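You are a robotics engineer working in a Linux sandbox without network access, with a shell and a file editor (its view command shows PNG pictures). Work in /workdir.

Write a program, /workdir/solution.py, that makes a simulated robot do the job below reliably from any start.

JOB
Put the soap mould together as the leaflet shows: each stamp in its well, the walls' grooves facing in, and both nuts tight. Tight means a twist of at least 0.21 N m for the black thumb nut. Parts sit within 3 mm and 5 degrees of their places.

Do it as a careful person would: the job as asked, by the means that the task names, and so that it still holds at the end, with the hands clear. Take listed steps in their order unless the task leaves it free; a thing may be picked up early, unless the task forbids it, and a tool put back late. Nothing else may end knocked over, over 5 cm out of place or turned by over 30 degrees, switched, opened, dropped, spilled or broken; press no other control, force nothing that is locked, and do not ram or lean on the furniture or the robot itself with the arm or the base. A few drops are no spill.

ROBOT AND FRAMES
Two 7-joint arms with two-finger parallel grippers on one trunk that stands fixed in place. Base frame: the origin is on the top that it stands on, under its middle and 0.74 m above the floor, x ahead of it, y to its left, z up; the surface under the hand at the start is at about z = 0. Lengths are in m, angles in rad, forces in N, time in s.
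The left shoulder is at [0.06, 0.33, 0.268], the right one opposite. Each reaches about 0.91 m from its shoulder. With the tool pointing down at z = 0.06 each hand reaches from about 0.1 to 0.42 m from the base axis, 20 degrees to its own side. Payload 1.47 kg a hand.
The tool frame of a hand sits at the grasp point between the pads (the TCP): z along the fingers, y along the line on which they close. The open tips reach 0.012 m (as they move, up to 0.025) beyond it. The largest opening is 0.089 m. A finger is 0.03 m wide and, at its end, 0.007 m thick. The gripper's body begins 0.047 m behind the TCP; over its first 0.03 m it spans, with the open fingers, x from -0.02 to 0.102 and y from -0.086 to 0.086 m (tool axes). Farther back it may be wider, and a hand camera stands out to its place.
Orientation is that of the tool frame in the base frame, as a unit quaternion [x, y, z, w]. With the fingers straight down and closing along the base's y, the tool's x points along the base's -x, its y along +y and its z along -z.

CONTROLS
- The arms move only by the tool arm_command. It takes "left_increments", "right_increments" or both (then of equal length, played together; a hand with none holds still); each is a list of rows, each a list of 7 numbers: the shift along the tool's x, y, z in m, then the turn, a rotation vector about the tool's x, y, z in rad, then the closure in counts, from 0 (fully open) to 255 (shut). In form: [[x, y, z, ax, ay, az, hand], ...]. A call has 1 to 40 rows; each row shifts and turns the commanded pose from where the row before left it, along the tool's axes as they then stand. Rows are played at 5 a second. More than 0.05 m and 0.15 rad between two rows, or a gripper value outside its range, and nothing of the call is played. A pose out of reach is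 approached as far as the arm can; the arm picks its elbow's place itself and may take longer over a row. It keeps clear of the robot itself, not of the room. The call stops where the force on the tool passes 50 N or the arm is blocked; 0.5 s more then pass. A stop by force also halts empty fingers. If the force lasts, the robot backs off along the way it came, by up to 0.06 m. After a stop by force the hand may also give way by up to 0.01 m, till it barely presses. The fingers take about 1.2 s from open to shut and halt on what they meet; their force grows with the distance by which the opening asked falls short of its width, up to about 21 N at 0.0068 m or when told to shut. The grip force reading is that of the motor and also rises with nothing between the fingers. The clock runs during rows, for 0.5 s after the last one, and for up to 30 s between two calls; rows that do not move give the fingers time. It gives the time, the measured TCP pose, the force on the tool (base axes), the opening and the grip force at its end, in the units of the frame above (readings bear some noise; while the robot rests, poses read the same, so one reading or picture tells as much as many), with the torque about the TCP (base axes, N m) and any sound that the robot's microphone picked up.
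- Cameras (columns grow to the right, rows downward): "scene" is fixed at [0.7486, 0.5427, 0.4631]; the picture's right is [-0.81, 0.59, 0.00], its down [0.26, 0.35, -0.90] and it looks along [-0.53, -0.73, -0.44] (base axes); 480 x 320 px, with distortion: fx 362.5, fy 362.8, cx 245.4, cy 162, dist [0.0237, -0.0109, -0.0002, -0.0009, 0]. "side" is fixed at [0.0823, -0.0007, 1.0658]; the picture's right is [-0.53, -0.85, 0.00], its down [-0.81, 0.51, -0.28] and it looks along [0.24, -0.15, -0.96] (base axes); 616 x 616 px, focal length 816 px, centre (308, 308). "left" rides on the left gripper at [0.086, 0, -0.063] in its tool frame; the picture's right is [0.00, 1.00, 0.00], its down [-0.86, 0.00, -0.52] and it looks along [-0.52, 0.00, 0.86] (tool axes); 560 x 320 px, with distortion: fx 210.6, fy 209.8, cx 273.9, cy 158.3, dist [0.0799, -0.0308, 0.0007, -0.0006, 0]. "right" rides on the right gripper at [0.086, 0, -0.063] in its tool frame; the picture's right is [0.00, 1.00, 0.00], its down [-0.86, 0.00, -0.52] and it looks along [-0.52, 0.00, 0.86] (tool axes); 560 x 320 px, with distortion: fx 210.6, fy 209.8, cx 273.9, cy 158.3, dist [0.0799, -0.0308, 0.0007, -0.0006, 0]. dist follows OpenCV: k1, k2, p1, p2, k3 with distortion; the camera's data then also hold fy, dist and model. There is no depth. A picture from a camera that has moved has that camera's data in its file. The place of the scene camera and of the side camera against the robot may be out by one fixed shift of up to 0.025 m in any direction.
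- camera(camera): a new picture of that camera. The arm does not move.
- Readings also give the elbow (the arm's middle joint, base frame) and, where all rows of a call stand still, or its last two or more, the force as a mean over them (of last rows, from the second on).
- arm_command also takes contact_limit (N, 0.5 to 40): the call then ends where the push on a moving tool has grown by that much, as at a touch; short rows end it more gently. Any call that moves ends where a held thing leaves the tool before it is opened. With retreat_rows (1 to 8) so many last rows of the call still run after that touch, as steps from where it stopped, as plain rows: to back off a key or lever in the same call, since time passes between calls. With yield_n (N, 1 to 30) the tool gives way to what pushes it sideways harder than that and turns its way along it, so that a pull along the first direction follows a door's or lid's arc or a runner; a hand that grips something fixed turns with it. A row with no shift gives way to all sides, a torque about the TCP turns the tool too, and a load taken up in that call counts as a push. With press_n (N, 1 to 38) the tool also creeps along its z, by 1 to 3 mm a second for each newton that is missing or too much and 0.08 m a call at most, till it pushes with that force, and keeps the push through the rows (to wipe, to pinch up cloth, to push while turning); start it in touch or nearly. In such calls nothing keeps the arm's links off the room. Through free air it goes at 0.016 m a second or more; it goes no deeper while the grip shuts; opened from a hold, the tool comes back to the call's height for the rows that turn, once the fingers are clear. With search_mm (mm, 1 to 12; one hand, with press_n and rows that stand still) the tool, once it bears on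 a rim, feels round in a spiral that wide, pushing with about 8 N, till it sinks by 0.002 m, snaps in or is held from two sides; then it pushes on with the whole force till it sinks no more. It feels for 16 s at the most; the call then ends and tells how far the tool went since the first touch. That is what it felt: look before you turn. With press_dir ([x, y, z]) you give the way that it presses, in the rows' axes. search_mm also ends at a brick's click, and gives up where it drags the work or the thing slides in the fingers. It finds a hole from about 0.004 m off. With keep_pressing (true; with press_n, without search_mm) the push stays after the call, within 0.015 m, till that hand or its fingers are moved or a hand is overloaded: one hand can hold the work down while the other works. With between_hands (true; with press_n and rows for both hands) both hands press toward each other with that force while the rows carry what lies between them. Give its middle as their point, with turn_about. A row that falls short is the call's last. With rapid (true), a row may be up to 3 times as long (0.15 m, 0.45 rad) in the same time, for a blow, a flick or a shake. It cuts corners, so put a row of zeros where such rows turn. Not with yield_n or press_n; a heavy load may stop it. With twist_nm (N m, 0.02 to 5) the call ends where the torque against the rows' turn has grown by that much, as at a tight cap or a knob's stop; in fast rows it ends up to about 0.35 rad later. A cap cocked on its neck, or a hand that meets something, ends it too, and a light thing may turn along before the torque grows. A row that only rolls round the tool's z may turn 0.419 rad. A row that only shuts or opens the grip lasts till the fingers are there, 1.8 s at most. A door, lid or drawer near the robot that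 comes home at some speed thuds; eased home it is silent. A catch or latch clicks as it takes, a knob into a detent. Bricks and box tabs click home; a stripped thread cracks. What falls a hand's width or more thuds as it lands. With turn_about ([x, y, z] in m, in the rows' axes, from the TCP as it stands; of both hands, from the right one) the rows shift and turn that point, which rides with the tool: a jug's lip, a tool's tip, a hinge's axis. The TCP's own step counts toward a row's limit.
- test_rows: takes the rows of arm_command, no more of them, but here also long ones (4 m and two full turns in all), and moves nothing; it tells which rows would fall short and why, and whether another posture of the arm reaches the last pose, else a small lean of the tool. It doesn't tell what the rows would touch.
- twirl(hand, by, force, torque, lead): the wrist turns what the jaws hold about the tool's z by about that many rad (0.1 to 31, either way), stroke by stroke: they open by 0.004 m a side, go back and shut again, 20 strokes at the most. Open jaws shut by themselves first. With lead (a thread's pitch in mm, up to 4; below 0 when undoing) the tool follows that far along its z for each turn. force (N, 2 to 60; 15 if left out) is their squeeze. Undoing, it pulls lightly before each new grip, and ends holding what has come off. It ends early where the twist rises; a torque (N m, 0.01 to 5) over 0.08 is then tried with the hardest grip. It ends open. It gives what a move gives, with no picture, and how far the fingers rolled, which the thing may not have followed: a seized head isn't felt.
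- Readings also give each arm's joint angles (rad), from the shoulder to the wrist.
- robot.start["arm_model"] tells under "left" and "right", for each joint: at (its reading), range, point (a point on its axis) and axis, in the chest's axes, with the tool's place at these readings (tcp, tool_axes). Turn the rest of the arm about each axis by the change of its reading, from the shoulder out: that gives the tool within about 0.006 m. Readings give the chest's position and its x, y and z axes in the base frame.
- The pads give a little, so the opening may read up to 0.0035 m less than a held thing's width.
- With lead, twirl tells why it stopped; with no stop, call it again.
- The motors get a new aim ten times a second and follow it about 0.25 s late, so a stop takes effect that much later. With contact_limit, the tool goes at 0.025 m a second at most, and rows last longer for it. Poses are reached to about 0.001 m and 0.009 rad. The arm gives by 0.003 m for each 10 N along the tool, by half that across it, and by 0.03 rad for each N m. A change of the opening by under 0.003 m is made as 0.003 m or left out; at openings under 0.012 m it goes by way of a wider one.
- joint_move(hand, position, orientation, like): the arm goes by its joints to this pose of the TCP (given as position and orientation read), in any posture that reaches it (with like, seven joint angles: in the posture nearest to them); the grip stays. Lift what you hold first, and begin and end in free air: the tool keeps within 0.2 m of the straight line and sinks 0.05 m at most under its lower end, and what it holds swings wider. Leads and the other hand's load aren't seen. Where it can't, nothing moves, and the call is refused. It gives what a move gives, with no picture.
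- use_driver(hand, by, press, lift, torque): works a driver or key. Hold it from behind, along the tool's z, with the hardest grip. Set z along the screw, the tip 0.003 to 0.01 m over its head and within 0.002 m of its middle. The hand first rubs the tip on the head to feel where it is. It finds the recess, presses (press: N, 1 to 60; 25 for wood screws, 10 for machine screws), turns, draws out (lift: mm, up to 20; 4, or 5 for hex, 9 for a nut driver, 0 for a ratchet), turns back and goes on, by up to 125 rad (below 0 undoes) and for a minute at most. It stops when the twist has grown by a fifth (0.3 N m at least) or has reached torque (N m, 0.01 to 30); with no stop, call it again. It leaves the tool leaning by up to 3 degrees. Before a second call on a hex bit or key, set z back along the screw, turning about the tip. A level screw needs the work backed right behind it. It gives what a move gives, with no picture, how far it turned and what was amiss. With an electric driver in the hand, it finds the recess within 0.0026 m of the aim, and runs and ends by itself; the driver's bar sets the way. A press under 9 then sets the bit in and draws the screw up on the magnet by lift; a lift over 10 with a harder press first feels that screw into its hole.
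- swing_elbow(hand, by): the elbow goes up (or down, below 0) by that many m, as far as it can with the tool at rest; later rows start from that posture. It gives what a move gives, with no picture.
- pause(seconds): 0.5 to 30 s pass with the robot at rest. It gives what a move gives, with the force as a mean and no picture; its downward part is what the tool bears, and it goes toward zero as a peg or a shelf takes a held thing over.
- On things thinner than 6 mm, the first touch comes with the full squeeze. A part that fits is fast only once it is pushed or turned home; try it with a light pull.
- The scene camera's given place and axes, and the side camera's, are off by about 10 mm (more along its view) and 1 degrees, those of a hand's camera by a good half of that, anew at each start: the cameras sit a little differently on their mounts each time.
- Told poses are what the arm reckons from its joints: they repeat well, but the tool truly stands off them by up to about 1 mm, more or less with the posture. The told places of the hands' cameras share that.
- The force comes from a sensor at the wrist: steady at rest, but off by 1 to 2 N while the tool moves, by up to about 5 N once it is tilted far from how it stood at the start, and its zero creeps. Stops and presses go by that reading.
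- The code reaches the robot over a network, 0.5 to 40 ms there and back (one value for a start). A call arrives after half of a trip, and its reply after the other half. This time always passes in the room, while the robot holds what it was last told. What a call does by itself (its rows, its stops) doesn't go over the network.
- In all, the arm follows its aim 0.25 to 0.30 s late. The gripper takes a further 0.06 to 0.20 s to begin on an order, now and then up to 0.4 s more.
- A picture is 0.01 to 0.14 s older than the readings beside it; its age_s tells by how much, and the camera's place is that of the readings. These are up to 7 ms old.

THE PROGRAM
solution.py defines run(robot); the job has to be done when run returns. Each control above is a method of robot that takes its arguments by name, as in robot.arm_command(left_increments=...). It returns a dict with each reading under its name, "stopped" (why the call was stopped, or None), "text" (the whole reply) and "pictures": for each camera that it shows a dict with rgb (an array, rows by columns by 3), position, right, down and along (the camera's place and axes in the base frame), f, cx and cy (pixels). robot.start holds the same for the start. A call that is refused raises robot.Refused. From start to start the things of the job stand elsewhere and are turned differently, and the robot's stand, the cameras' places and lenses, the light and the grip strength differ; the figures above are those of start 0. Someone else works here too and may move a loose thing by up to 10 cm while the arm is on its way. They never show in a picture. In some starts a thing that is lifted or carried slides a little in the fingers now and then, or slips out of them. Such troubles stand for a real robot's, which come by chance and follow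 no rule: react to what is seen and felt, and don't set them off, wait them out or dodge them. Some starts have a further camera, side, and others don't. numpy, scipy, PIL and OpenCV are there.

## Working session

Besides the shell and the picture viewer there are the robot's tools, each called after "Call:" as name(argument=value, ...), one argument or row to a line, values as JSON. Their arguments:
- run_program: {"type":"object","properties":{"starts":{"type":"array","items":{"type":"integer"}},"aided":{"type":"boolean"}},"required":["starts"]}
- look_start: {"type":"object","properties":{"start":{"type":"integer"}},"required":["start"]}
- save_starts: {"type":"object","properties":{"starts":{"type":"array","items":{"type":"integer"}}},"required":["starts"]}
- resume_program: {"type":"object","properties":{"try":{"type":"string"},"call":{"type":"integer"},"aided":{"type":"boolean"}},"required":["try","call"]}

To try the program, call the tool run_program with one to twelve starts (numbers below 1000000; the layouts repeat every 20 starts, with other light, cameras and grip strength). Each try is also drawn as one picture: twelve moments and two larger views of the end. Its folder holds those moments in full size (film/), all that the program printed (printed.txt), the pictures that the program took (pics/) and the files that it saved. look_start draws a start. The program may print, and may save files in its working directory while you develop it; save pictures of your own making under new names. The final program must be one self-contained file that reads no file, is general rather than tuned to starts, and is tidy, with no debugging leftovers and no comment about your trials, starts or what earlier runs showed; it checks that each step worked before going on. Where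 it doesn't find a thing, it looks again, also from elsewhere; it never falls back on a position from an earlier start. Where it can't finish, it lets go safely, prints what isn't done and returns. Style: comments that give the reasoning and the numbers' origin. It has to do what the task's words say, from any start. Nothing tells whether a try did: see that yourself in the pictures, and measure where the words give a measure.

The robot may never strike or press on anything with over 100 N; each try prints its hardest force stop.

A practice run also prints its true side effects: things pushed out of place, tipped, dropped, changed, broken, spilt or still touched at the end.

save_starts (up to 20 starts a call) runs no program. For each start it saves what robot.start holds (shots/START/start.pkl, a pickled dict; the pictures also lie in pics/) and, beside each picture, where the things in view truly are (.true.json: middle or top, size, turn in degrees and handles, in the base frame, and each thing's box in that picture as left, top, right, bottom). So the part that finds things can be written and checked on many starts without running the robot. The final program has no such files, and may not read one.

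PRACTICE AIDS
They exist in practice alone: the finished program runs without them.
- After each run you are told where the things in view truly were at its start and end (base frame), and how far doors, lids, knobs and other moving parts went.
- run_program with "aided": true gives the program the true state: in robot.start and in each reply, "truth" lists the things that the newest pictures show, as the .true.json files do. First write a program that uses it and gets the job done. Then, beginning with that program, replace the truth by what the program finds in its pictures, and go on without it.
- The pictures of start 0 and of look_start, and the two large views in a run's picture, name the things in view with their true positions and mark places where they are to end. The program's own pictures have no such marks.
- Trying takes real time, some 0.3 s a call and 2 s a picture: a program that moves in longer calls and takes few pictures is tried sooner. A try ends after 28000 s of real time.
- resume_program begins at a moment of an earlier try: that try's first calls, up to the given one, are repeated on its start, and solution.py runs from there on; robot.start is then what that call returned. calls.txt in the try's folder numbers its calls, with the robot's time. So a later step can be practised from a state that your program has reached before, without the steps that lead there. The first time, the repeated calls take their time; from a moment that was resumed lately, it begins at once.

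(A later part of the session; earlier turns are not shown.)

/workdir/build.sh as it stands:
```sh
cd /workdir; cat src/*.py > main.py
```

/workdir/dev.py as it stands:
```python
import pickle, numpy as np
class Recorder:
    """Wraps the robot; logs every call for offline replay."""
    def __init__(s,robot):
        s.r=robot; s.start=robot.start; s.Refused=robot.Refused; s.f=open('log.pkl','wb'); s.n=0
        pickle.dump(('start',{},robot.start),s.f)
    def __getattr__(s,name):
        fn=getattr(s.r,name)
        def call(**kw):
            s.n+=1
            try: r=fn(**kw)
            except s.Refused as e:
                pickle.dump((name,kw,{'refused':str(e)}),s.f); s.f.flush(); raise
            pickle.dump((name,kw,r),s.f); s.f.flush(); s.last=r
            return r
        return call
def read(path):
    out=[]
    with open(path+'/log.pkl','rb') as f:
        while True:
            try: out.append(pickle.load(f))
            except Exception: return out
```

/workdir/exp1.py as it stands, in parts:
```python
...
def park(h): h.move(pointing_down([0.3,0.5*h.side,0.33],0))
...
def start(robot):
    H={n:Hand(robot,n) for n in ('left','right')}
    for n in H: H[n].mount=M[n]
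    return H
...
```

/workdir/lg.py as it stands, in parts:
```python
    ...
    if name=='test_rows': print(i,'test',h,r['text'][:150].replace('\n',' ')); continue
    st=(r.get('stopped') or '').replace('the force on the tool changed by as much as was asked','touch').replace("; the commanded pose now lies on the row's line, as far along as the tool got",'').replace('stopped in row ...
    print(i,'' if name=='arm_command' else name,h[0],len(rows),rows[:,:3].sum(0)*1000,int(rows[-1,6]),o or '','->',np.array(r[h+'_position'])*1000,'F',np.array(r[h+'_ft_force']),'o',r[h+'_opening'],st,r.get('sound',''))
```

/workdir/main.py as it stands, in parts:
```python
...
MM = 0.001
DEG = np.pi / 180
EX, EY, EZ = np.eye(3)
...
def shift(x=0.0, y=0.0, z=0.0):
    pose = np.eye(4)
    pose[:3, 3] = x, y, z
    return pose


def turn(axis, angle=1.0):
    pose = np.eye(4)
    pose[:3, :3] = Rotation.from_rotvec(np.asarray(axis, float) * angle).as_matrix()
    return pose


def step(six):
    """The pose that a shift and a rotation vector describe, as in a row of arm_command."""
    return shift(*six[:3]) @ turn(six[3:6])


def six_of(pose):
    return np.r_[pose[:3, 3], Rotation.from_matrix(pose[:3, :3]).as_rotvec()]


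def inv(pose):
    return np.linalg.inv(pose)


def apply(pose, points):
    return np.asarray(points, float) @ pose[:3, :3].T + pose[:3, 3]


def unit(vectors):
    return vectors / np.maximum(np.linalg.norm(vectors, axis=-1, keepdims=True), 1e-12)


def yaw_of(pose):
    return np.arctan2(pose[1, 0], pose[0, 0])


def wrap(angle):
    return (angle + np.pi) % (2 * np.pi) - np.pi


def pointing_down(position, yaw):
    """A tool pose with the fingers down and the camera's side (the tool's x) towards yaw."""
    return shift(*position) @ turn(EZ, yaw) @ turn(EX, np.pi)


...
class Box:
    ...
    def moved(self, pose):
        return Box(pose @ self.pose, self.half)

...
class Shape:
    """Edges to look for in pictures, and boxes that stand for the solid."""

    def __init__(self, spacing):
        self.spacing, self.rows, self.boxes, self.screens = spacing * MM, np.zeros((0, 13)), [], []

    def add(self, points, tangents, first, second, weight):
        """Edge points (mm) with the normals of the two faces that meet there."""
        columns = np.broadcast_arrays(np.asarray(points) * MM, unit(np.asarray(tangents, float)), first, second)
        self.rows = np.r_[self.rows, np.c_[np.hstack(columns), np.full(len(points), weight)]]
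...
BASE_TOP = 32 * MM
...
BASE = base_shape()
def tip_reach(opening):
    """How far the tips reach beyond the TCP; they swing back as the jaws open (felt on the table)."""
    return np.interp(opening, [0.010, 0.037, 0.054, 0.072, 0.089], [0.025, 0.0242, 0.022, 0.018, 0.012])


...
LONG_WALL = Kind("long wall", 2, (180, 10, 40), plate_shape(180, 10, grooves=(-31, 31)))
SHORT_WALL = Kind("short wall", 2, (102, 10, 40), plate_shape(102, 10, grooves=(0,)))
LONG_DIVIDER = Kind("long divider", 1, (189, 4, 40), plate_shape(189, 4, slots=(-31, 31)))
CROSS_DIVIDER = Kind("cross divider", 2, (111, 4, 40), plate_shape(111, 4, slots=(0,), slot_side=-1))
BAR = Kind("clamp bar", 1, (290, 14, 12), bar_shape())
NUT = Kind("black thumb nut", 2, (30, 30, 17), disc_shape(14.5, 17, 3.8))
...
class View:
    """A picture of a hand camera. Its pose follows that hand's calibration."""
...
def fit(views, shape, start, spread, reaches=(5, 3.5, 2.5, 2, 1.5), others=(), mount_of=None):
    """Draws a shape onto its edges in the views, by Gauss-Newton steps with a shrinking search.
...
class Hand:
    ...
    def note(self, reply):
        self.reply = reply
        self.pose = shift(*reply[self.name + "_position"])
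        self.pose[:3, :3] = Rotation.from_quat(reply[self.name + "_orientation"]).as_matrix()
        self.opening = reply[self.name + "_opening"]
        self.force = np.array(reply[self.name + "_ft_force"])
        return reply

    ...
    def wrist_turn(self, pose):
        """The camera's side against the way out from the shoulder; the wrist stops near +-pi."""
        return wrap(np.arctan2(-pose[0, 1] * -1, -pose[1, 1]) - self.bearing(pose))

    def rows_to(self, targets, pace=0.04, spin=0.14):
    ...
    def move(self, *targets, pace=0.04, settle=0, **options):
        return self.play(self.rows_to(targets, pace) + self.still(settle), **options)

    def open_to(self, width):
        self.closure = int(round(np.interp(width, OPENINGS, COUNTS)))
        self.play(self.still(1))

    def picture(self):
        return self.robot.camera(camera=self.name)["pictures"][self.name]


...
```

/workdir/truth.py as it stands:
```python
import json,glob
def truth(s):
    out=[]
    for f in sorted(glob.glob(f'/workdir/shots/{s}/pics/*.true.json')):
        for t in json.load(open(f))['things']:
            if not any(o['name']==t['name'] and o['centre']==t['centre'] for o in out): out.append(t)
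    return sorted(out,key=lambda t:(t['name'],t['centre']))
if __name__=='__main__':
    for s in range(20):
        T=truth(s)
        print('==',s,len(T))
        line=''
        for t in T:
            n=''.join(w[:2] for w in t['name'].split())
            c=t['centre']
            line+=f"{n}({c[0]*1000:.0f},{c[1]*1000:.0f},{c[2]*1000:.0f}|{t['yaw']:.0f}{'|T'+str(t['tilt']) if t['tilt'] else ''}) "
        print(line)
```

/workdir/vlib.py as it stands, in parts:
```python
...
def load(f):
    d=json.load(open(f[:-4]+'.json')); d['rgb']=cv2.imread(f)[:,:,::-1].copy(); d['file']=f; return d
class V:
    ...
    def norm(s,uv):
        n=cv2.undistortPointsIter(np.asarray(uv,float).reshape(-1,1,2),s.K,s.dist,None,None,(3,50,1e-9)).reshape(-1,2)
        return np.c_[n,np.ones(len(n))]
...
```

Call:
run_program(
  starts=[0],
)

```text
start 0: the program ran to its end; ended at 88 s after 46 calls; force stops 0; side effects: none; picture: runs/011_start0/film.png
truly, at the start (base frame, m): soap mould base middle [0.367, -0.155, 0.047], turned -88.0 degrees; long wall middle [0.239, 0.149, 0.028], turned 90.0 degrees; short wall middle [0.395, 0.213, 0.028], turned 90.0 degrees; cross divider middle [0.447, 0.215, 0.028], turned -90.0 degrees; long wall middle [0.291, 0.149, 0.028], turned 90.0 degrees; short wall middle [0.395, 0.085, 0.028], turned 90.0 degrees; cross divider middle [0.447, 0.081, 0.028], turned -90.0 degrees; long divider middle [0.343, 0.149, 0.028], turned -90.0 degrees; lavender stamp middle [0.222, -0.318, 0.007], turned -157.0 degrees; lavender stamp middle [0.233, -0.383, 0.015], turned -149.0 degrees; pine stamp middle [0.398, -0.376, 0.015], turned 177.0 degrees; pine stamp middle [0.399, -0.434, 0.015], turned -176.0 degrees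; honey stamp middle [0.451, -0.366, 0.015], turned -90.0 degrees; honey stamp middle [0.451, -0.436, 0.015], turned -90.0 degrees; clamp bar middle [0.37, -0.499, 0.022], turned -4.0 degrees; black thumb nut middle [0.335, -0.578, 0.009], turned 124.0 degrees
truly, at the end (base frame, m): soap mould base middle [0.367, -0.155, 0.047], turned -88.0 degrees; long wall middle [0.239, 0.149, 0.028], turned 90.0 degrees; short wall middle [0.395, 0.213, 0.028], turned 90.0 degrees; cross divider middle [0.447, 0.215, 0.028], turned -90.0 degrees; long wall middle [0.291, 0.149, 0.028], turned 90.0 degrees; short wall middle [0.395, 0.085, 0.028], turned 90.0 degrees; cross divider middle [0.447, 0.081, 0.028], turned -90.0 degrees; long divider middle [0.343, 0.149, 0.028], turned -90.0 degrees; lavender stamp middle [0.222, -0.318, 0.007], turned -157.0 degrees; lavender stamp middle [0.233, -0.383, 0.015], turned -149.0 degrees; pine stamp middle [0.398, -0.376, 0.015], turned 177.0 degrees; pine stamp middle [0.399, -0.434, 0.015], turned -176.0 degrees; honey stamp middle [0.451, -0.366, 0.015], turned -90.0 degrees; honey stamp middle [0.451, -0.436, 0.015], turned -90.0 degrees; clamp bar middle [0.37, -0.499, 0.022], turned -4.0 degrees; black thumb nut middle [0.335, -0.578, 0.009], turned 124.0 degrees
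 2.78  3.01 -0.67 -1.38] E [ 0.03 -0.36  0.56] [('right hand out of reach, appro', "row 3 (row 3: the arm would meet the robot's body; short by 0.024 m and 0.0 rad)")]
   0.19 0.07  t 61.6 [ 219.5 -329.7   93.9] q [ 0.36 -0.31 -0.28  2.78  3.   -0.67 -1.38] E [ 0.03 -0.36  0.56] [('right hand out of reach, appro', "row 1 (row 1: the arm would meet the robot's body; short by 0.03 m and 0.0 rad)")]
   0.19 0.16  t 63.0 [ 219.8 -329.8  183.8] q [ 0.29 -0.51 -0.19  2.64  3.03 -1.01 -1.39] E [-0.03 -0.37  0.55] []
   0.3 0.22  t 64.6 [ 330.  -330.1  243.9] q [ 0.47 -0.18 -0.41  2.17  3.06 -1.14 -1.48] E [ 0.06 -0.35  0.56] []
jm  t 69.7 [ 300.2 -330.3  220.6] q [-0.03 -0.85  0.02  2.74  0.02  1.25  1.55] E [-0.12 -0.32  0.5 ] []
    err [ 0.3  -0.2  -0.6  -0.16 -0.    0.  ]
jm  t 75.1 [ 300.1 -329.8  220.1] q [-0.3  -0.26  0.25  2.33 -3.07 -1.07 -1.66] E [ 0.04 -0.31  0.56] []
    err [-0.2  -0.1  -0.1   0.    0.16 -0.16]
  test 0.16 row 6, 7 (row 6: the arm would meet the robot's body; short by 0.033 m and 0.0 rad; no clear posture reaches the last pose from here; it does with the tool turned by [-0.192, 0.192, 0.0] rad about the base axes)
  test 0.14 row 3, 4, 5, 6, 7 (row 3: the arm would meet the robot's body; short by 0.006 m and 0.0 rad; no clear posture reaches the last pose from here; it does with the tool turned by [0.0, 0.524, 0.0] rad about the base axes)
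  test 0.12 row 4, 5, 6, 7, 8 (row 4: the arm would meet the robot's body; short by 0.031 m and 0.0 rad; no clear posture reaches the last pose from here)
   0.22 0.16  t 76.5 [ 219.3 -330.   159.7] q [-0.31 -0.48  0.22  2.69 -3.02 -0.92 -1.76] E [-0.02 -0.29  0.55] []
   0.22 0.07  t 77.6 [ 219.4 -329.6   93.7] q [-0.32 -0.31  0.26  2.78 -3.02 -0.67 -1.74] E [ 0.03 -0.31  0.56] [('right hand out of reach, appro', "row 3 (row 3: the arm would meet the robot's body; short by 0.024 m and 0.0 rad)")]
   0.19 0.07  t 78.4 [ 219.5 -329.7   93.9] q [-0.32 -0.31  0.25  2.78 -3.02 -0.67 -1.74] E [ 0.02 -0.3   0.56] [('right hand out of reach, appro', "row 1 (row 1: the arm would meet the robot's body; short by 0.03 m and 0.0 rad)")]
   0.19 0.16  t 79.7 [ 219.7 -329.9  183.8] q [-0.3  -0.52  0.2   2.64 -3.03 -1.01 -1.76] E [-0.03 -0.29  0.55] []
   0.3 0.22  t 81.3 [ 329.8 -330.   243.8] q [-0.47 -0.18  0.41  2.18 -3.06 -1.14 -1.67] E [ 0.06 -0.31  0.57] []
jm  t 87.8 [ 300.  -330.1  220.3] q [-0.02 -0.85  0.02  2.74  0.02  1.25  1.55] E [-0.13 -0.32  0.5 ] []
    err [ 0.1   0.   -0.3  -0.16 -0.   -0.16]
```

```bash
cd /workdir && head -32 runs/011_start0/printed.txt | cut -c1-300
```

```text
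normal  t 15.8 [ 298.5 -330.3  218.6] q [ 0.2  -0.87 -0.17  2.75 -0.13  1.26 -1.44] E [-0.12 -0.38  0.5 ] []
jm  t 20.2 [ 299.9 -329.9  220.1] q [ 0.32 -0.26 -0.26  2.33  3.07 -1.07  1.67] E [ 0.04 -0.35  0.56] []
    err [ 0.1  -0.1  -0.1   0.    0.16  0.16]
  test 0.16 row 7 (row 7: the arm would meet the robot's body; short by 0.015 m and 0.0 rad; no clear posture reaches the last pose from here; it does with the tool turned by [0.0, 0.262, 0.0] rad about the base axes)
  test 0.14 row 3, 4, 6, 7 (row 3: the arm would meet the robot's body; short by 0.015 m and 0.0 rad; no clear posture reaches the last pose from here; it does with the tool turned by [0.0, 0.524, 0.0] rad about the base axes)
  test 0.12 row 3, 4, 7, 8 (row 3: the arm would meet the robot's body; short by 0.01 m and 0.0 rad; no clear posture reaches the last pose from here)
   0.22 0.16  t 21.6 [ 219.6 -330.2  159.9] q [ 0.29 -0.48 -0.2   2.69  3.03 -0.92  1.75] E [-0.02 -0.36  0.55] []
   0.22 0.07  t 22.7 [ 219.7 -330.    96.2] q [ 0.29 -0.32 -0.23  2.78  3.03 -0.68  1.73] E [ 0.02 -0.35  0.56] [('right hand out of reach, appro', "row 3 (row 3: the arm would meet the robot's body; short by 0.026 m and 0.0 rad)")]
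   0.19 0.07  t 23.5 [ 219.7 -330.    96.4] q [ 0.29 -0.32 -0.23  2.78  3.03 -0.68  1.73] E [ 0.02 -0.35  0.56] [('right hand out of reach, appro', "row 1 (row 1: the arm would meet the robot's body; short by 0.03 m and 0.0 rad)")]
   0.19 0.16  t 26.0 [ 219.4 -330.3  185.8] q [ 1.35 -0.93 -0.74  2.72  2.54 -1.26  2.63] E [ 0.05 -0.54  0.47] []
   0.3 0.22  t 27.6 [ 330.1 -329.8  245.7] q [ 1.65 -0.76 -1.06  2.24  2.48 -1.38  2.45] E [ 0.12 -0.51  0.5 ] []
jm  t 32.8 [ 299.8 -330.7  220. ] q [ 0.02 -0.85 -0.02  2.74 -0.01  1.25 -1.56] E [-0.13 -0.33  0.5 ] []
    err [-0.7  -0.2   0.    0.   -0.    0.08]
jm  t 37.5 [ 299.9 -330.5  220.2] q [-0.34 -0.26  0.27  2.33 -3.06 -1.07  1.46] E [ 0.04 -0.31  0.56] []
    err [-0.5  -0.1  -0.2   0.24  0.08 -0.  ]
  test 0.16 row 6, 7 (row 6: the arm would meet the robot's body; short by 0.033 m and 0.0 rad; no clear posture reaches the last pose from here; it does with the tool turned by [0.0, 0.262, 0.0] rad about the base axes)
  test 0.14 row 3, 4, 5, 6, 7 (row 3: the arm would meet the robot's body; short by 0.006 m and 0.0 rad; no clear posture reaches the last pose from here; it does with the tool turned by [0.0, 0.524, 0.0] rad about the base axes)
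  test 0.12 row 4, 5, 6, 7, 8 (row 4: the arm would meet the robot's body; short by 0.031 m and 0.0 rad; no clear posture reaches the last pose from here)
   0.22 0.16  t 38.9 [ 219.5 -330.3  159.3] q [-0.32 -0.47  0.22  2.69 -3.01 -0.92  1.37] E [-0.02 -0.29  0.55] []
   0.22 0.07  t 40.0 [ 219.6 -329.8   95.5] q [-0.35 -0.31  0.27  2.78 -3.01 -0.68  1.38] E [ 0.03 -0.3   0.56] [('right hand out of reach, appro', "row 3 (row 3: the arm would meet the robot's body; short by 0.026 m and 0.0 rad)")]
   0.19 0.07  t 40.8 [ 219.6 -329.9   95.7] q [-0.35 -0.32  0.27  2.78 -3.01 -0.68  1.38] E [ 0.02 -0.3   0.56] [('right hand out of reach, appro', "row 1 (row 1: the arm would meet the robot's body; short by 0.03 m and 0.0 rad)")]
   0.19 0.16  t 42.1 [ 220.  -329.8  186.7] q [-0.32 -0.52  0.21  2.64 -3.02 -1.02  1.37] E [-0.03 -0.29  0.55] []
   0.3 0.22  t 43.7 [ 330.3 -330.   245.7] q [-0.46 -0.18  0.4   2.17 -3.06 -1.14  1.47] E [ 0.06 -0.31  0.56] []
jm  t 49.1 [ 299.6 -329.7  220.3] q [ 0.03 -0.85 -0.03  2.74 -0.02  1.25 -1.55] E [-0.13 -0.34  0.5 ] []
    err [ 0.3  -0.4  -0.3  -0.08  0.08 -0.16]
normal  t 54.4 [ 299.8 -329.7  219.8] q [-0.78 -1.05  0.6   2.71  0.52  1.42  1.03] E [-0.08 -0.14  0.45] []
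jm  t 58.3 [ 299.6 -329.9  220.5] q [ 0.39 -0.26 -0.32  2.33  3.05 -1.07 -1.45] E [ 0.04 -0.36  0.56] []
    err [-0.1   0.4  -0.5  -0.16  0.   -0.32]
  test 0.16 row 6, 7 (row 6: the arm would meet the robot's body; short by 0.033 m and 0.0 rad; no clear posture reaches the last pose from here; it does with the tool turned by [-0.192, 0.192, 0.0] rad about the base axes)
  test 0.14 row 3, 4, 6, 7 (row 3: the arm would meet the robot's body; short by 0.015 m and 0.0 rad; no clear posture reaches the last pose from here; it does with the tool turned by [0.0, 0.524, 0.0] rad about the base axes)
  test 0.12 row 3, 4, 7, 8 (row 3: the arm would meet the robot's body; short by 0.01 m and 0.0 rad; no clear posture reaches the last pose from here)
   0.22 0.16  t 59.7 [ 219.5 -330.2  159.4] q [ 0.33 -0.48 -0.23  2.69  3.01 -0.92 -1.37] E [-0.02 -0.37  0.55] []
```

View /workdir/runs/011_start0/film.png

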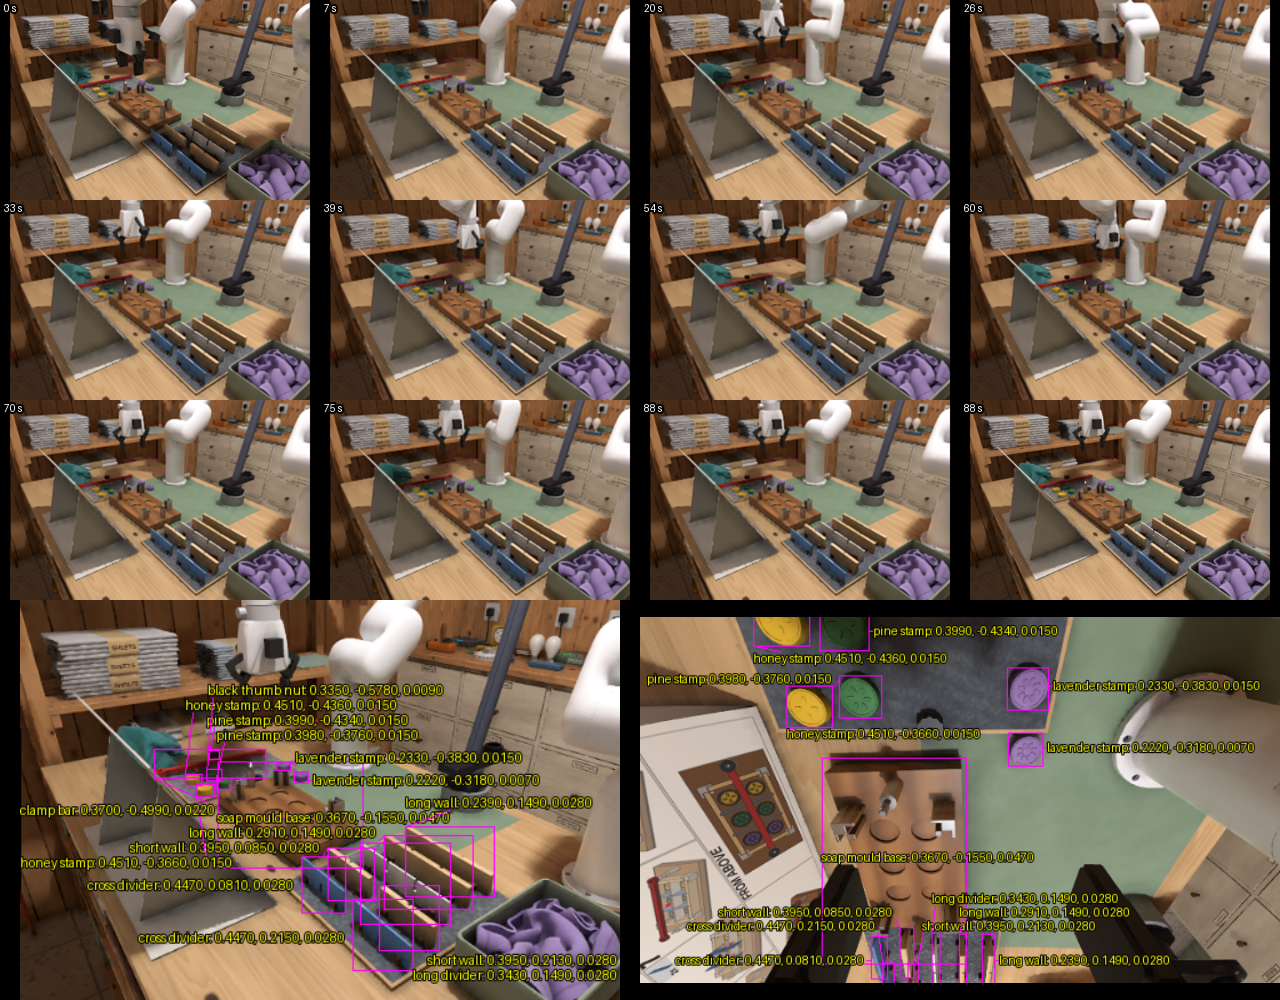

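```bash
cd /workdir && cat > solution.py <<'E'
import sys,re,time
sys.path.insert(0,'/workdir')
from exp1 import *
def test(h,*ps_):
    rows=h.rows_to(ps_,pace=0.03)
    r=h.robot.test_rows(**{h.name+'_increments':rows}); t=r['text']
    if 'every row is in reach' in t: return 'ok'
    c='B' if "robot's body" in t or 'itself' in t else 'J' if 'at its end' in t else '?'
    if c=='?': print(t[:300])
    m=re.search(r'short by ([0-9.]+) m',t)
    return c+(str(int(float(m.group(1))*1000)) if m else '')+('' if 'no clear posture' in t else '*')
def run(robot):
    H=start(robot); l,r=H['left'],H['right']
    for h in H.values():
        h.move(pointing_down([min(h.aim[0,3],0.40),h.aim[1,3],0.35],np.pi)); park(h)
    h=r; h.open_to(0.054)
    t0=time.time()
    for yaw,pitches in ((0,(0,10,20,30)),(45,(15,30)),(-45,(15,30)),(90,(0,-30,-45)),(135,(0,-15,-30,-45)),(-135,(-30,)),(165,(0,-15,-30,-45))):
        h.move(pointing_down([0.36,-0.33,0.2],yaw*DEG))
        for pitch in pitches:
            out=[]
            for rad in (0.11,0.13,0.15,0.17,0.19):
                g=pointing_down([0.06+rad,-0.33,0.03],yaw*DEG)@turn(EY,pitch*DEG)
                out.append(test(h,shift(0.3-rad,0,0.1)@g,shift(z=0.08)@g,g))
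            print('yaw',yaw,'pitch',pitch,'z',g[:3,2],out)
    print(time.time()-t0)
    h.open_to(0.028); l.open_to(0.028); park(r)
    for yaw in (90,-90):
        l.move(pointing_down([0.36,0.3,0.2],yaw*DEG))
        for pitch in (0,-25,-45,20):
            out=[]
            for p in ((0.18,0.345),(0.18,0.29),(0.18,0.245),(0.18,0.19),(0.232,0.345),(0.23,0.295),(0.232,0.245)):
                g=pointing_down([*p,0.055],yaw*DEG)@turn(EY,pitch*DEG)
                out.append(test(l,shift(0.36-p[0],0,0.1)@g,shift(z=0.08)@g,g))
            print('left yaw',yaw,'pitch',pitch,'z',g[:3,2],out)
    l.move(pointing_down([0.1,0.62,0.35],90*DEG))
    for yaw in (90,-80):
        r.move(pointing_down([0.36,0.0,0.2],yaw*DEG))
        for pitch in (0,-25,20):
            out=[]
            for p in ((0.18,0.345),(0.18,0.29),(0.18,0.245),(0.18,0.19),(0.232,0.345),(0.23,0.295),(0.232,0.245)):
                g=pointing_down([*p,0.055],np.sign(yaw)*90*DEG)@turn(EY,pitch*DEG)
                out.append(test(r,shift(0.1,0,0.1)@g,shift(z=0.08)@g,g))
            print('right yaw',yaw,'pitch',pitch,'z',g[:3,2],out)
E
```

```text
(no output)
```

Call:
run_program(
  starts=[0],
)

```text
start 0: the program ran to its end; ended at 73 s after 218 calls; force stops 0; side effects: none; picture: runs/012_start0/film.png
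truly, at the start (base frame, m): soap mould base middle [0.367, -0.155, 0.047], turned -88.0 degrees; long wall middle [0.239, 0.149, 0.028], turned 90.0 degrees; short wall middle [0.395, 0.213, 0.028], turned 90.0 degrees; cross divider middle [0.447, 0.215, 0.028], turned -90.0 degrees; long wall middle [0.291, 0.149, 0.028], turned 90.0 degrees; short wall middle [0.395, 0.085, 0.028], turned 90.0 degrees; cross divider middle [0.447, 0.081, 0.028], turned -90.0 degrees; long divider middle [0.343, 0.149, 0.028], turned -90.0 degrees; lavender stamp middle [0.222, -0.318, 0.007], turned -157.0 degrees; lavender stamp middle [0.233, -0.383, 0.015], turned -149.0 degrees; pine stamp middle [0.398, -0.376, 0.015], turned 177.0 degrees; pine stamp middle [0.399, -0.434, 0.015], turned -176.0 degrees; honey stamp middle [0.451, -0.366, 0.015], turned -90.0 degrees; honey stamp middle [0.451, -0.436, 0.015], turned -90.0 degrees; clamp bar middle [0.37, -0.499, 0.022], turned -4.0 degrees; black thumb nut middle [0.335, -0.578, 0.009], turned 124.0 degrees
truly, at the end (base frame, m): soap mould base middle [0.367, -0.155, 0.047], turned -88.0 degrees; long wall middle [0.239, 0.149, 0.028], turned 90.0 degrees; short wall middle [0.395, 0.213, 0.028], turned 90.0 degrees; cross divider middle [0.447, 0.215, 0.028], turned -90.0 degrees; long wall middle [0.291, 0.149, 0.028], turned 90.0 degrees; short wall middle [0.395, 0.085, 0.028], turned 90.0 degrees; cross divider middle [0.447, 0.081, 0.028], turned -90.0 degrees; long divider middle [0.343, 0.149, 0.028], turned -90.0 degrees; lavender stamp middle [0.222, -0.318, 0.007], turned -157.0 degrees; lavender stamp middle [0.233, -0.383, 0.015], turned -149.0 degrees; pine stamp middle [0.398, -0.376, 0.015],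 turned 177.0 degrees; pine stamp middle [0.399, -0.434, 0.015], turned -176.0 degrees; honey stamp middle [0.451, -0.366, 0.015], turned -90.0 degrees; honey stamp middle [0.451, -0.436, 0.015], turned -90.0 degrees; clamp bar middle [0.37, -0.499, 0.022], turned -4.0 degrees; black thumb nut middle [0.335, -0.578, 0.009], turned 124.0 degrees
 another posture of the arm reaches the last pose)
right hand would fall short: row 14 (row 14: the arm would meet the other arm; short by 0.004 m and 0.0 rad; another posture of the arm reaches the last pose)
right yaw -80 pitch 0 z [-0. -0. -1.] ['?11', '?5', '?22', 'ok', '?19*', '?4*', 'ok']
right hand would fall short: row 14, 15, 16 (row 14: the arm would meet the other arm; short by 0.004 m and 0.0 rad; no clear posture reaches the last pose from here; it does with the tool turned by [0.0, 0.471, 0.227] rad about the base axes)
right hand would fall short: row 14, 15 (row 14: the arm would meet the other arm; short by 0.019 m and 0.0 rad; another posture of the arm reaches the last pose)
right hand would fall short: row 13 (row 13: the arm would meet the other arm; short by 0.008 m and 0.0 rad; another posture of the arm reaches the last pose)
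right yaw -80 pitch -25 z [-0.    0.42 -0.91] ['?4', '?19*', '?8*', 'ok', 'ok', 'ok', 'ok']
right hand would fall short: row 10, 11, 12, 15, 16 (row 10: the arm is stretched; short by 0.021 m and 0.017 rad; no clear posture reaches the last pose from here)
right hand would fall short: row 11, 14, 15, 18 (row 11: the arm is stretched; short by 0.029 m and 0.035 rad; no clear posture reaches the last pose from here; it does with the tool turned by [0.367, 0.349, -0.122] rad about the base axes)
right hand would fall short: row 11, 12, 13, 16 (row 11: the arm would meet the other arm; short by 0.004 m and 0.0 rad; no clear posture reaches the last pose from here; it does with the tool turned by [0.367, 0.349, -0.122] rad about the base axes)
right hand would fall short: row 11, 12, 14, 15 (row 11: the arm would meet the other arm; short by 0.012 m and 0.0 rad; no clear posture reaches the last pose from here; it does with the tool turned by [0.0, 0.244, -0.087] rad about the base axes)
right hand would fall short: row 9, 10, 11, 12 (row 9: the arm is stretched; short by 0.004 m and 0.0 rad; no clear posture reaches the last pose from here)
right hand would fall short: row 9, 10, 17 (row 9: the arm is stretched; short by 0.018 m and 0.017 rad; no clear posture reaches the last pose from here; it does with the tool turned by [0.367, 0.349, -0.122] rad about the base axes)
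right hand would fall short: row 9, 15, 16 (row 9: the arm is stretched; short by 0.007 m and 0.017 rad; another posture of the arm reaches the last pose)
right yaw -80 pitch 20 z [-0.   -0.34 -0.94] ['?21', '?29', '?4', '?12', '?4', '?18', '?7*']
```

```bash
cd /workdir && grep -v 'would fall' runs/012_start0/printed.txt | cut -c1-150; grep -o '(row [0-9]*: [a-z0-9 ,'"'"']*' runs/012_start0/printed.txt | cut -d: -f2 | sort | uniq -c
```

```text
yaw 0 pitch 0 z [ 0. -0. -1.] ['J20', 'J28*', 'J28*', 'J20*', 'ok']
yaw 0 pitch 10 z [ 0.17 -0.   -0.98] ['J18', 'J25', 'J10', 'J16*', 'J24*']
yaw 0 pitch 20 z [ 0.34 -0.   -0.94] ['J17', 'J20', 'J10', 'J15', 'J20']
yaw 0 pitch 30 z [ 0.5  -0.   -0.87] ['J10', 'J11', 'J8', 'J9', 'J10']
yaw 45 pitch 15 z [ 0.18  0.18 -0.97] ['J19', 'J26', 'J10*', 'J18*', 'J24*']
yaw 45 pitch 30 z [ 0.35  0.35 -0.87] ['J6', 'J9', 'J25', 'J4*', 'J9*']
yaw -45 pitch 15 z [ 0.18 -0.18 -0.97] ['J9', 'J16', 'J26*', 'J9*', 'J15*']
yaw -45 pitch 30 z [ 0.35 -0.35 -0.87] ['J19', 'J5', 'J13', 'J19', 'J6']
yaw 90 pitch 0 z [ 0. -0. -1.] ['B11', 'B19', 'J28', 'J20*', 'ok']
yaw 90 pitch -30 z [-0.   -0.5  -0.87] ['B7', 'B14', 'B23', 'ok', 'ok']
yaw 90 pitch -45 z [-0.   -0.71 -0.71] ['B27', 'B8', 'B27', 'ok', 'ok']
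yaw 135 pitch 0 z [ 0.  0. -1.] ['J20', 'J28', 'J28*', 'J20*', 'ok']
yaw 135 pitch -15 z [ 0.18 -0.18 -0.97] ['J9', 'J16', 'J26*', 'J9*', 'J15*']
yaw 135 pitch -30 z [ 0.35 -0.35 -0.87] ['J19', 'J5', 'J13', 'J19', 'J6']
yaw 135 pitch -45 z [ 0.5  -0.5  -0.71] ['J18', 'J5', 'J22', 'J19', 'J5*']
yaw -135 pitch -30 z [ 0.35  0.35 -0.87] ['J6', 'J9', 'J25', 'J3*', 'J12*']
yaw 165 pitch 0 z [ 0.  0. -1.] ['B11', 'B18', 'B25', 'B7', 'ok']
yaw 165 pitch -15 z [ 0.25 -0.07 -0.97] ['J11', 'J18', 'J6', 'J10', 'J20']
yaw 165 pitch -30 z [ 0.48 -0.13 -0.87] ['J29', 'B19', 'J27', 'J28', 'B19']
yaw 165 pitch -45 z [ 0.68 -0.18 -0.71] ['B4', 'B4', 'B4', 'B4', 'B4']
51.875590085983276
left yaw 90 pitch 0 z [ 0. -0. -1.] ['B13', 'B9', 'J9*', 'ok', 'ok', 'ok', 'ok']
left yaw 90 pitch -25 z [ 0.   -0.42 -0.91] ['B6', 'B10', 'J22*', 'J23*', 'ok', 'ok', 'B22*']
left yaw 90 pitch -45 z [-0.   -0.71 -0.71] ['B27', 'B18', 'J16', 'J22*', 'ok', 'ok', 'ok']
left yaw 90 pitch 20 z [ 0.    0.34 -0.94] ['B16', 'ok', 'ok', 'ok', 'ok', 'ok', 'ok']
left yaw -90 pitch 0 z [-0. -0. -1.] ['B13', 'B6', 'J9*', 'ok', 'ok', 'ok', 'ok']
left yaw -90 pitch -25 z [-0.    0.42 -0.91] ['B14', 'ok', 'ok', 'ok', 'ok', 'ok', 'ok']
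left yaw -90 pitch -45 z [-0.    0.71 -0.71] ['B14', 'ok', 'ok', 'ok', 'ok', 'ok', 'ok']
left yaw -90 pitch 20 z [-0.   -0.34 -0.94] ['B9', 'B12', 'B25*', 'J9*', 'ok', 'ok', 'B18*']
right yaw 90 pitch 0 z [ 0. -0. -1.] ['?4', '?4', '?24', '?10*', '?20*', '?26*', 'ok']
right yaw 90 pitch -25 z [ 0.   -0.42 -0.91] ['?6', '?20', '?9', '?3', '?18', '?3', '?23']
right yaw 90 pitch 20 z [ 0.    0.34 -0.94] ['?3', '?25', '?19*', '?13*', '?4*', 'ok', 'ok']
right yaw -80 pitch 0 z [-0. -0. -1.] ['?11', '?5', '?22', 'ok', '?19*', '?4*', 'ok']
right yaw -80 pitch -25 z [-0.    0.42 -0.91] ['?4', '?19*', '?8*', 'ok', 'ok', 'ok', 'ok']
right yaw -80 pitch 20 z [-0.   -0.34 -0.94] ['?21', '?29', '?4', '?12', '?4', '?18', '?7*']
     13  the arm is stretched
     20  the arm would meet the other arm
```

```bash
cd /workdir
cat > src/50_hand.py <<'E'


# --------------------------------------------------------------------------------------
# Moving a hand
# --------------------------------------------------------------------------------------

CAMERA_IN_TOOL = np.array([[0.0, -0.8563, -0.5164, 0.086],
                           [1.0, 0.0, 0.0, 0.0],
                           [0.0, -0.5164, 0.8563, -0.063],
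                           [0.0, 0.0, 0.0, 1.0]])
COUNTS = [255, 225, 200, 150, 100, 50, 0]                       # closure against opening, as read
OPENINGS = [0.0, 0.0101, 0.0187, 0.0367, 0.0538, 0.0722, 0.0889]
UPPER_ARM, FOREARM = 0.2977, 0.3511     # between the joints of arm_model
FREE_RADIUS = 0.25                      # this far from its shoulder's axis a hand may turn any way


def tool_yaw(pose):
    """The way of the camera's side, taken from the closing line, which stays level as the tool leans."""
    return np.arctan2(pose[0, 1], -pose[1, 1])


def raised(pose, height):
    return shift(z=height) @ pose


def looking(at, yaw, lean, distance):
    """The tool pose that has a point in the middle of its picture. A lean raises the camera's side."""
    pose = pointing_down([0, 0, 0], yaw) @ turn(EY, lean)
    camera = pose @ CAMERA_IN_TOOL
    return shift(*(np.asarray(at) - distance * camera[:3, 2] - camera[:3, 3])) @ pose


class Hand:
    """One arm. Rows count from the commanded pose, so that is tracked as 'aim'."""

    def __init__(self, robot, name):
        self.robot, self.name = robot, name
        self.side = 1 if name == "left" else -1
        self.shoulder = np.array([0.06, 0.33 * self.side, 0.268])
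        self.closure = 0
        self.mount = np.eye(4)
        self.note(robot.start)
        self.aim = self.pose.copy()

    def note(self, reply):
        self.reply = reply
        self.pose = shift(*reply[self.name + "_position"])
        self.pose[:3, :3] = Rotation.from_quat(reply[self.name + "_orientation"]).as_matrix()
        self.opening = reply[self.name + "_opening"]
        self.force = np.array(reply.get(self.name + "_mean force", reply[self.name + "_ft_force"]))
        self.torque = np.array(reply[self.name + "_wrist_torque"])
        return reply

    def radius(self, pose):
        return np.linalg.norm(pose[:2, 3] - self.shoulder[:2])

    def bearing(self, pose):
        return np.arctan2(*(pose[:2, 3] - self.shoulder[:2])[::-1])

    def wrist_turn(self, pose):
        """The camera's side against the way out from the shoulder; the wrist stops near +-pi."""
        return wrap(tool_yaw(pose) - self.bearing(pose))

    def span(self, pose):
        """From shoulder to wrist; the wrist lies 0.247 behind the TCP and 0.076 towards the elbow."""
        along = pose[:3, 2]
        behind = pose[:3, 3] - 0.247 * along - self.shoulder
        out = unit(np.cross(along, np.cross(EZ, behind)))
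        return np.linalg.norm(behind - 0.076 * out)

    def path(self, targets, pace=0.04, spin=0.14):
        """Poses a row apart. The tool turns the way that its wrist allows and skirts its shoulder."""
        poses, now = [], self.aim
        for target in targets:
            ends = [now, target]
            way = target[:3, 3] - now[:3, 3]
            yaws = [self.bearing(end) + self.wrist_turn(end) for end in ends]
            leans = [six_of(inv(pointing_down(end[:3, 3], yaw)) @ end)[3:] for end, yaw in zip(ends, yaws)]
            radii = [min(self.radius(end), FREE_RADIUS) for end in ends]
            angle = np.hypot(yaws[1] - yaws[0], np.linalg.norm(leans[1] - leans[0]))
            count = int(np.ceil(max(np.linalg.norm(way) / pace, angle / spin, 1) - 1e-6))
            for t in np.arange(1, count + 1) / count:
                out = now[:3, 3] + t * way - self.shoulder
                out[:2] *= max(1, np.interp(t, [0, 1], radii) / np.linalg.norm(out[:2]))
                pose = pointing_down(self.shoulder + out, np.interp(t, [0, 1], yaws))
                poses.append(pose @ turn(leans[0] + t * (leans[1] - leans[0])))
            now = target
        return poses

    def rows(self, poses):
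        return [[*map(float, six_of(inv(a) @ b)), self.closure] for a, b in zip([self.aim] + poses, poses)]

    def play(self, poses, **options):
        """Runs through the poses; tells whether it got to the end."""
        for first in range(0, len(poses), 40):
            part = poses[first:first + 40]
            reply = self.note(self.robot.arm_command(**{self.name + "_increments": self.rows(part)}, **options))
            if reply["stopped"] or "hand out of reach" in reply["text"]:
                if "row's line" in (reply["stopped"] or ""):
                    self.aim = self.nearest_on([self.aim] + part)
                else:
                    self.aim = self.pose.copy()
                return False
            self.aim = part[-1]
        return True

    def nearest_on(self, poses):
        between = [a @ step(t * six_of(inv(a) @ b)) for a, b in zip(poses, poses[1:]) for t in np.linspace(0, 1, 11)]
        return min(between, key=lambda pose: np.linalg.norm(pose[:3, 3] - self.pose[:3, 3]))

    def move(self, *targets, pace=0.04, settle=0, **options):
        return self.play(self.path(targets, pace) + [targets[-1]] * settle, **options)

    def reaches(self, *targets):
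        poses = self.path(targets, 0.06, 0.3)
        poses = poses[::-1][::1 + len(poses) // 40][::-1]
        return "every row is in reach" in self.robot.test_rows(**{self.name + "_increments": self.rows(poses)})["text"]

    def open_to(self, width):
        self.closure = int(round(np.interp(width, OPENINGS, COUNTS)))
        self.play([self.aim])

    def look(self):
        return View(self.robot.camera(camera=self.name)["pictures"][self.name], self)
E
sh build.sh; cat > exp1.py <<'E'
import sys
sys.path.insert(0,'/workdir')
from main import *
from dev import Recorder
import pickle, json
np.set_printoptions(suppress=True,precision=2,linewidth=170)
def ps(p): 
    s=six_of(p); return np.r_[s[:3]*1000,s[3:]/DEG]
M=pickle.load(open('/workdir/mount0.pkl','rb'))
from truth import truth
T=truth(0)
def things(kind): return [shift(*t['centre'])@turn(EZ,t['yaw']*DEG) for t in T if t['name']==kind.name]
def rep(h,tag,goal=None,held=None):
    r=h.reply; print('  ',tag,'STOP' if r['stopped'] else '','F',h.force,'T',h.torque,'o',h.opening,'off',ps(inv(h.aim)@h.pose)[:3],'err' if goal is not None else '',ps(inv(goal)@h.pose@held) if goal is not None else '',r.get('sound',''))
def park(h): h.move(pointing_down([0.3,0.5*h.side,0.33],0))
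def up(h,z): h.move(raised(h.aim,z-h.aim[2,3]))
def yaw_near(yaw,want=0): return yaw if abs(wrap(yaw-want))<=np.pi/2 else wrap(yaw+np.pi)
def pick(h,kind,pose,yaw=None,depth=0.018,x=0,pics=False):
    top=pose[2,3]+kind.height/2
    if yaw is None: yaw=yaw_near(yaw_of(pose),-1.0*h.side)
    c=apply(pose,[x,0,0])
    h.move(pointing_down([c[0],c[1],0.17],yaw))
    h.open_to(kind.width+0.018)
    h.move(pointing_down([c[0],c[1],top+0.07],yaw),settle=2)
    v=h.look()
    f=fit([v],kind.shape,pose,[3*MM,3*MM,1*MM,0.3*DEG,0.3*DEG,2*DEG])
    print(kind.name,'truth',ps(pose),'fit',ps(f.pose),round(f.support,2),round(f.count))
    pose=shift(z=pose[2,3]-f.pose[2,3])@f.pose
    if kind.length>0.05: yaw=yaw_near(yaw_of(pose),yaw)
    c=apply(pose,[x,0,0])
    g=pointing_down([c[0],c[1],top-depth+tip_reach(kind.width)],yaw)
    h.move(raised(g,depth+0.008))
    h.move(g,pace=0.005,contact_limit=5,settle=2); rep(h,'down')
    if pics: h.look()
    h.open_to(0); rep(h,'shut')
    if pics: h.look()
    held=inv(h.pose)@pose
    if kind.length>0.05: level=turn(EX,np.pi)@(turn(EZ,np.pi) if held[0,0]<0 else np.eye(4))
    else: level=turn(EX,np.pi)
    held=shift(held[0,3],0,held[2,3])@level
    h.move(raised(h.aim,0.03),pace=0.015,settle=2*pics)
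    if pics: h.look()
    up(h,0.17)
    return held
def wiggle(h,radius,depth):
    c=h.aim
    a=np.arange(1,17)/8*2*np.pi
    poses=[shift(radius*np.cos(t),radius*np.sin(t),-depth*min(1,0.6+0.4*k/8))@c for k,t in enumerate(a)]
    h.play(poses+[raised(c,-depth)]*3)
def place(h,kind,held,base,local,entry,others=(),off=(0,0),release=True):
    goal=base@local
    tool=goal@inv(held)
    h.move(raised(tool,max(0.17-tool[2,3],entry+0.03)))
    h.move(raised(tool,entry+0.02),settle=2)
    v=h.look()
    if kind.length>0.05: spread=[3*MM,0.3*MM,2*MM,0.2*DEG,2*DEG,0.2*DEG]
    else: spread=[3*MM,0.5*MM,1*MM,0.2*DEG,2*DEG,0.2*DEG]
    f=fit([v],kind.shape,v.tool@held,spread)
    b=fit([v],BASE,base,[3*MM,3*MM,0.5*MM,0.2*DEG,0.2*DEG,1*DEG],others=[bx.moved(f.pose) for bx in kind.shape.boxes]+list(others))
    print('   in hand',ps(inv(v.tool@held)@f.pose),round(f.support,2),round(f.count),'base',ps(inv(base)@b.pose),round(b.support,2),round(b.count))
    goal=base@shift(*off)@local; tool=goal@inv(held)
    h.move(raised(tool,entry+0.003),pace=0.01,settle=2); rep(h,'hover',goal,held)
    radii=[0.8,1.3,1.8,2.3]; last=1
    for k in range(12):
        z=h.aim[2,3]-tool[2,3]
        if z>entry-0.0039: ok=h.move(raised(tool,entry-0.004),pace=0.001,contact_limit=1.5,settle=2)
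        elif z>0.0031: ok=h.move(raised(tool,0.003),pace=0.0025,contact_limit=3,settle=2)
        else: ok=h.move(raised(tool,-0.003),pace=0.001,contact_limit=3)
        rep(h,'feed',goal,held)
        z=h.aim[2,3]-tool[2,3]
        if not ok:
            if z<0.0015 or not radii: break
            wiggle(h,radii.pop(0)*MM,0.0018); rep(h,'wiggle',goal,held)
        elif z<-0.002: break
    if release:
        h.open_to(max(kind.width+0.008,0.014))
        h.move(raised(h.aim,0.03),pace=0.01,settle=2); rep(h,'free'); h.look(); up(h,0.17)
    return goal,held
def start(robot):
    H={n:Hand(robot,n) for n in ('left','right')}
    for n in H: H[n].mount=M[n]
    return H
B=shift(0.3674,-0.1552,BASE_TOP)@turn(EZ,-87.8*DEG)
E
cat > solution.py <<'E'
import sys
sys.path.insert(0,'/workdir')
from exp1 import *
def run(robot):
    robot=Recorder(robot)
    H=start(robot); l,r=H['left'],H['right']
    for h in H.values():
        h.move(pointing_down([min(h.aim[0,3],0.40),h.aim[1,3],0.35],np.pi)); park(h)
    R=lambda a: turn(EZ,a*DEG)
    for kind,loc,k,yaw,x,pics in ((LONG_WALL,shift(0,-57*MM,0.02),0,90,0,1),(LONG_WALL,shift(0,57*MM,0.02)@R(180),1,-90,0,0),
        (SHORT_WALL,shift(96*MM,0,0.02)@R(90),0,90,0,0),(SHORT_WALL,shift(-96*MM,0,0.02)@R(-90),1,-90,0,0),
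        (LONG_DIVIDER,shift(0,0,0.02),0,-90,0,0),(CROSS_DIVIDER,shift(31*MM,0,0.02)@R(90),0,-90,-0.027,0),(CROSS_DIVIDER,shift(-31*MM,0,0.02)@R(90),1,-90,-0.027,0)):
        held=pick(l,kind,things(kind)[k],yaw=yaw*DEG,x=x,pics=pics)
        place(l,kind,held,B,loc,0.038 if kind.width>0.005 else 0.040)
    park(l)
    held=pick(r,BAR,things(BAR)[0],yaw=0,depth=0.011)
    place(r,BAR,held,B,shift(0,0,0.0465),0.0205)
    held=pick(r,NUT,things(NUT)[0],yaw=0,depth=0.013)
    tool=B@shift(0.132,0,0.061+0.0085)@R(88)@inv(held)
    r.move(raised(tool,0.04)); r.move(raised(tool,0.01),settle=2); r.look()
    r.move(raised(tool,-0.008),pace=0.001,contact_limit=2); print(ps(inv(tool)@r.pose),r.reply['stopped'])
E
```

```text
(no output)
```

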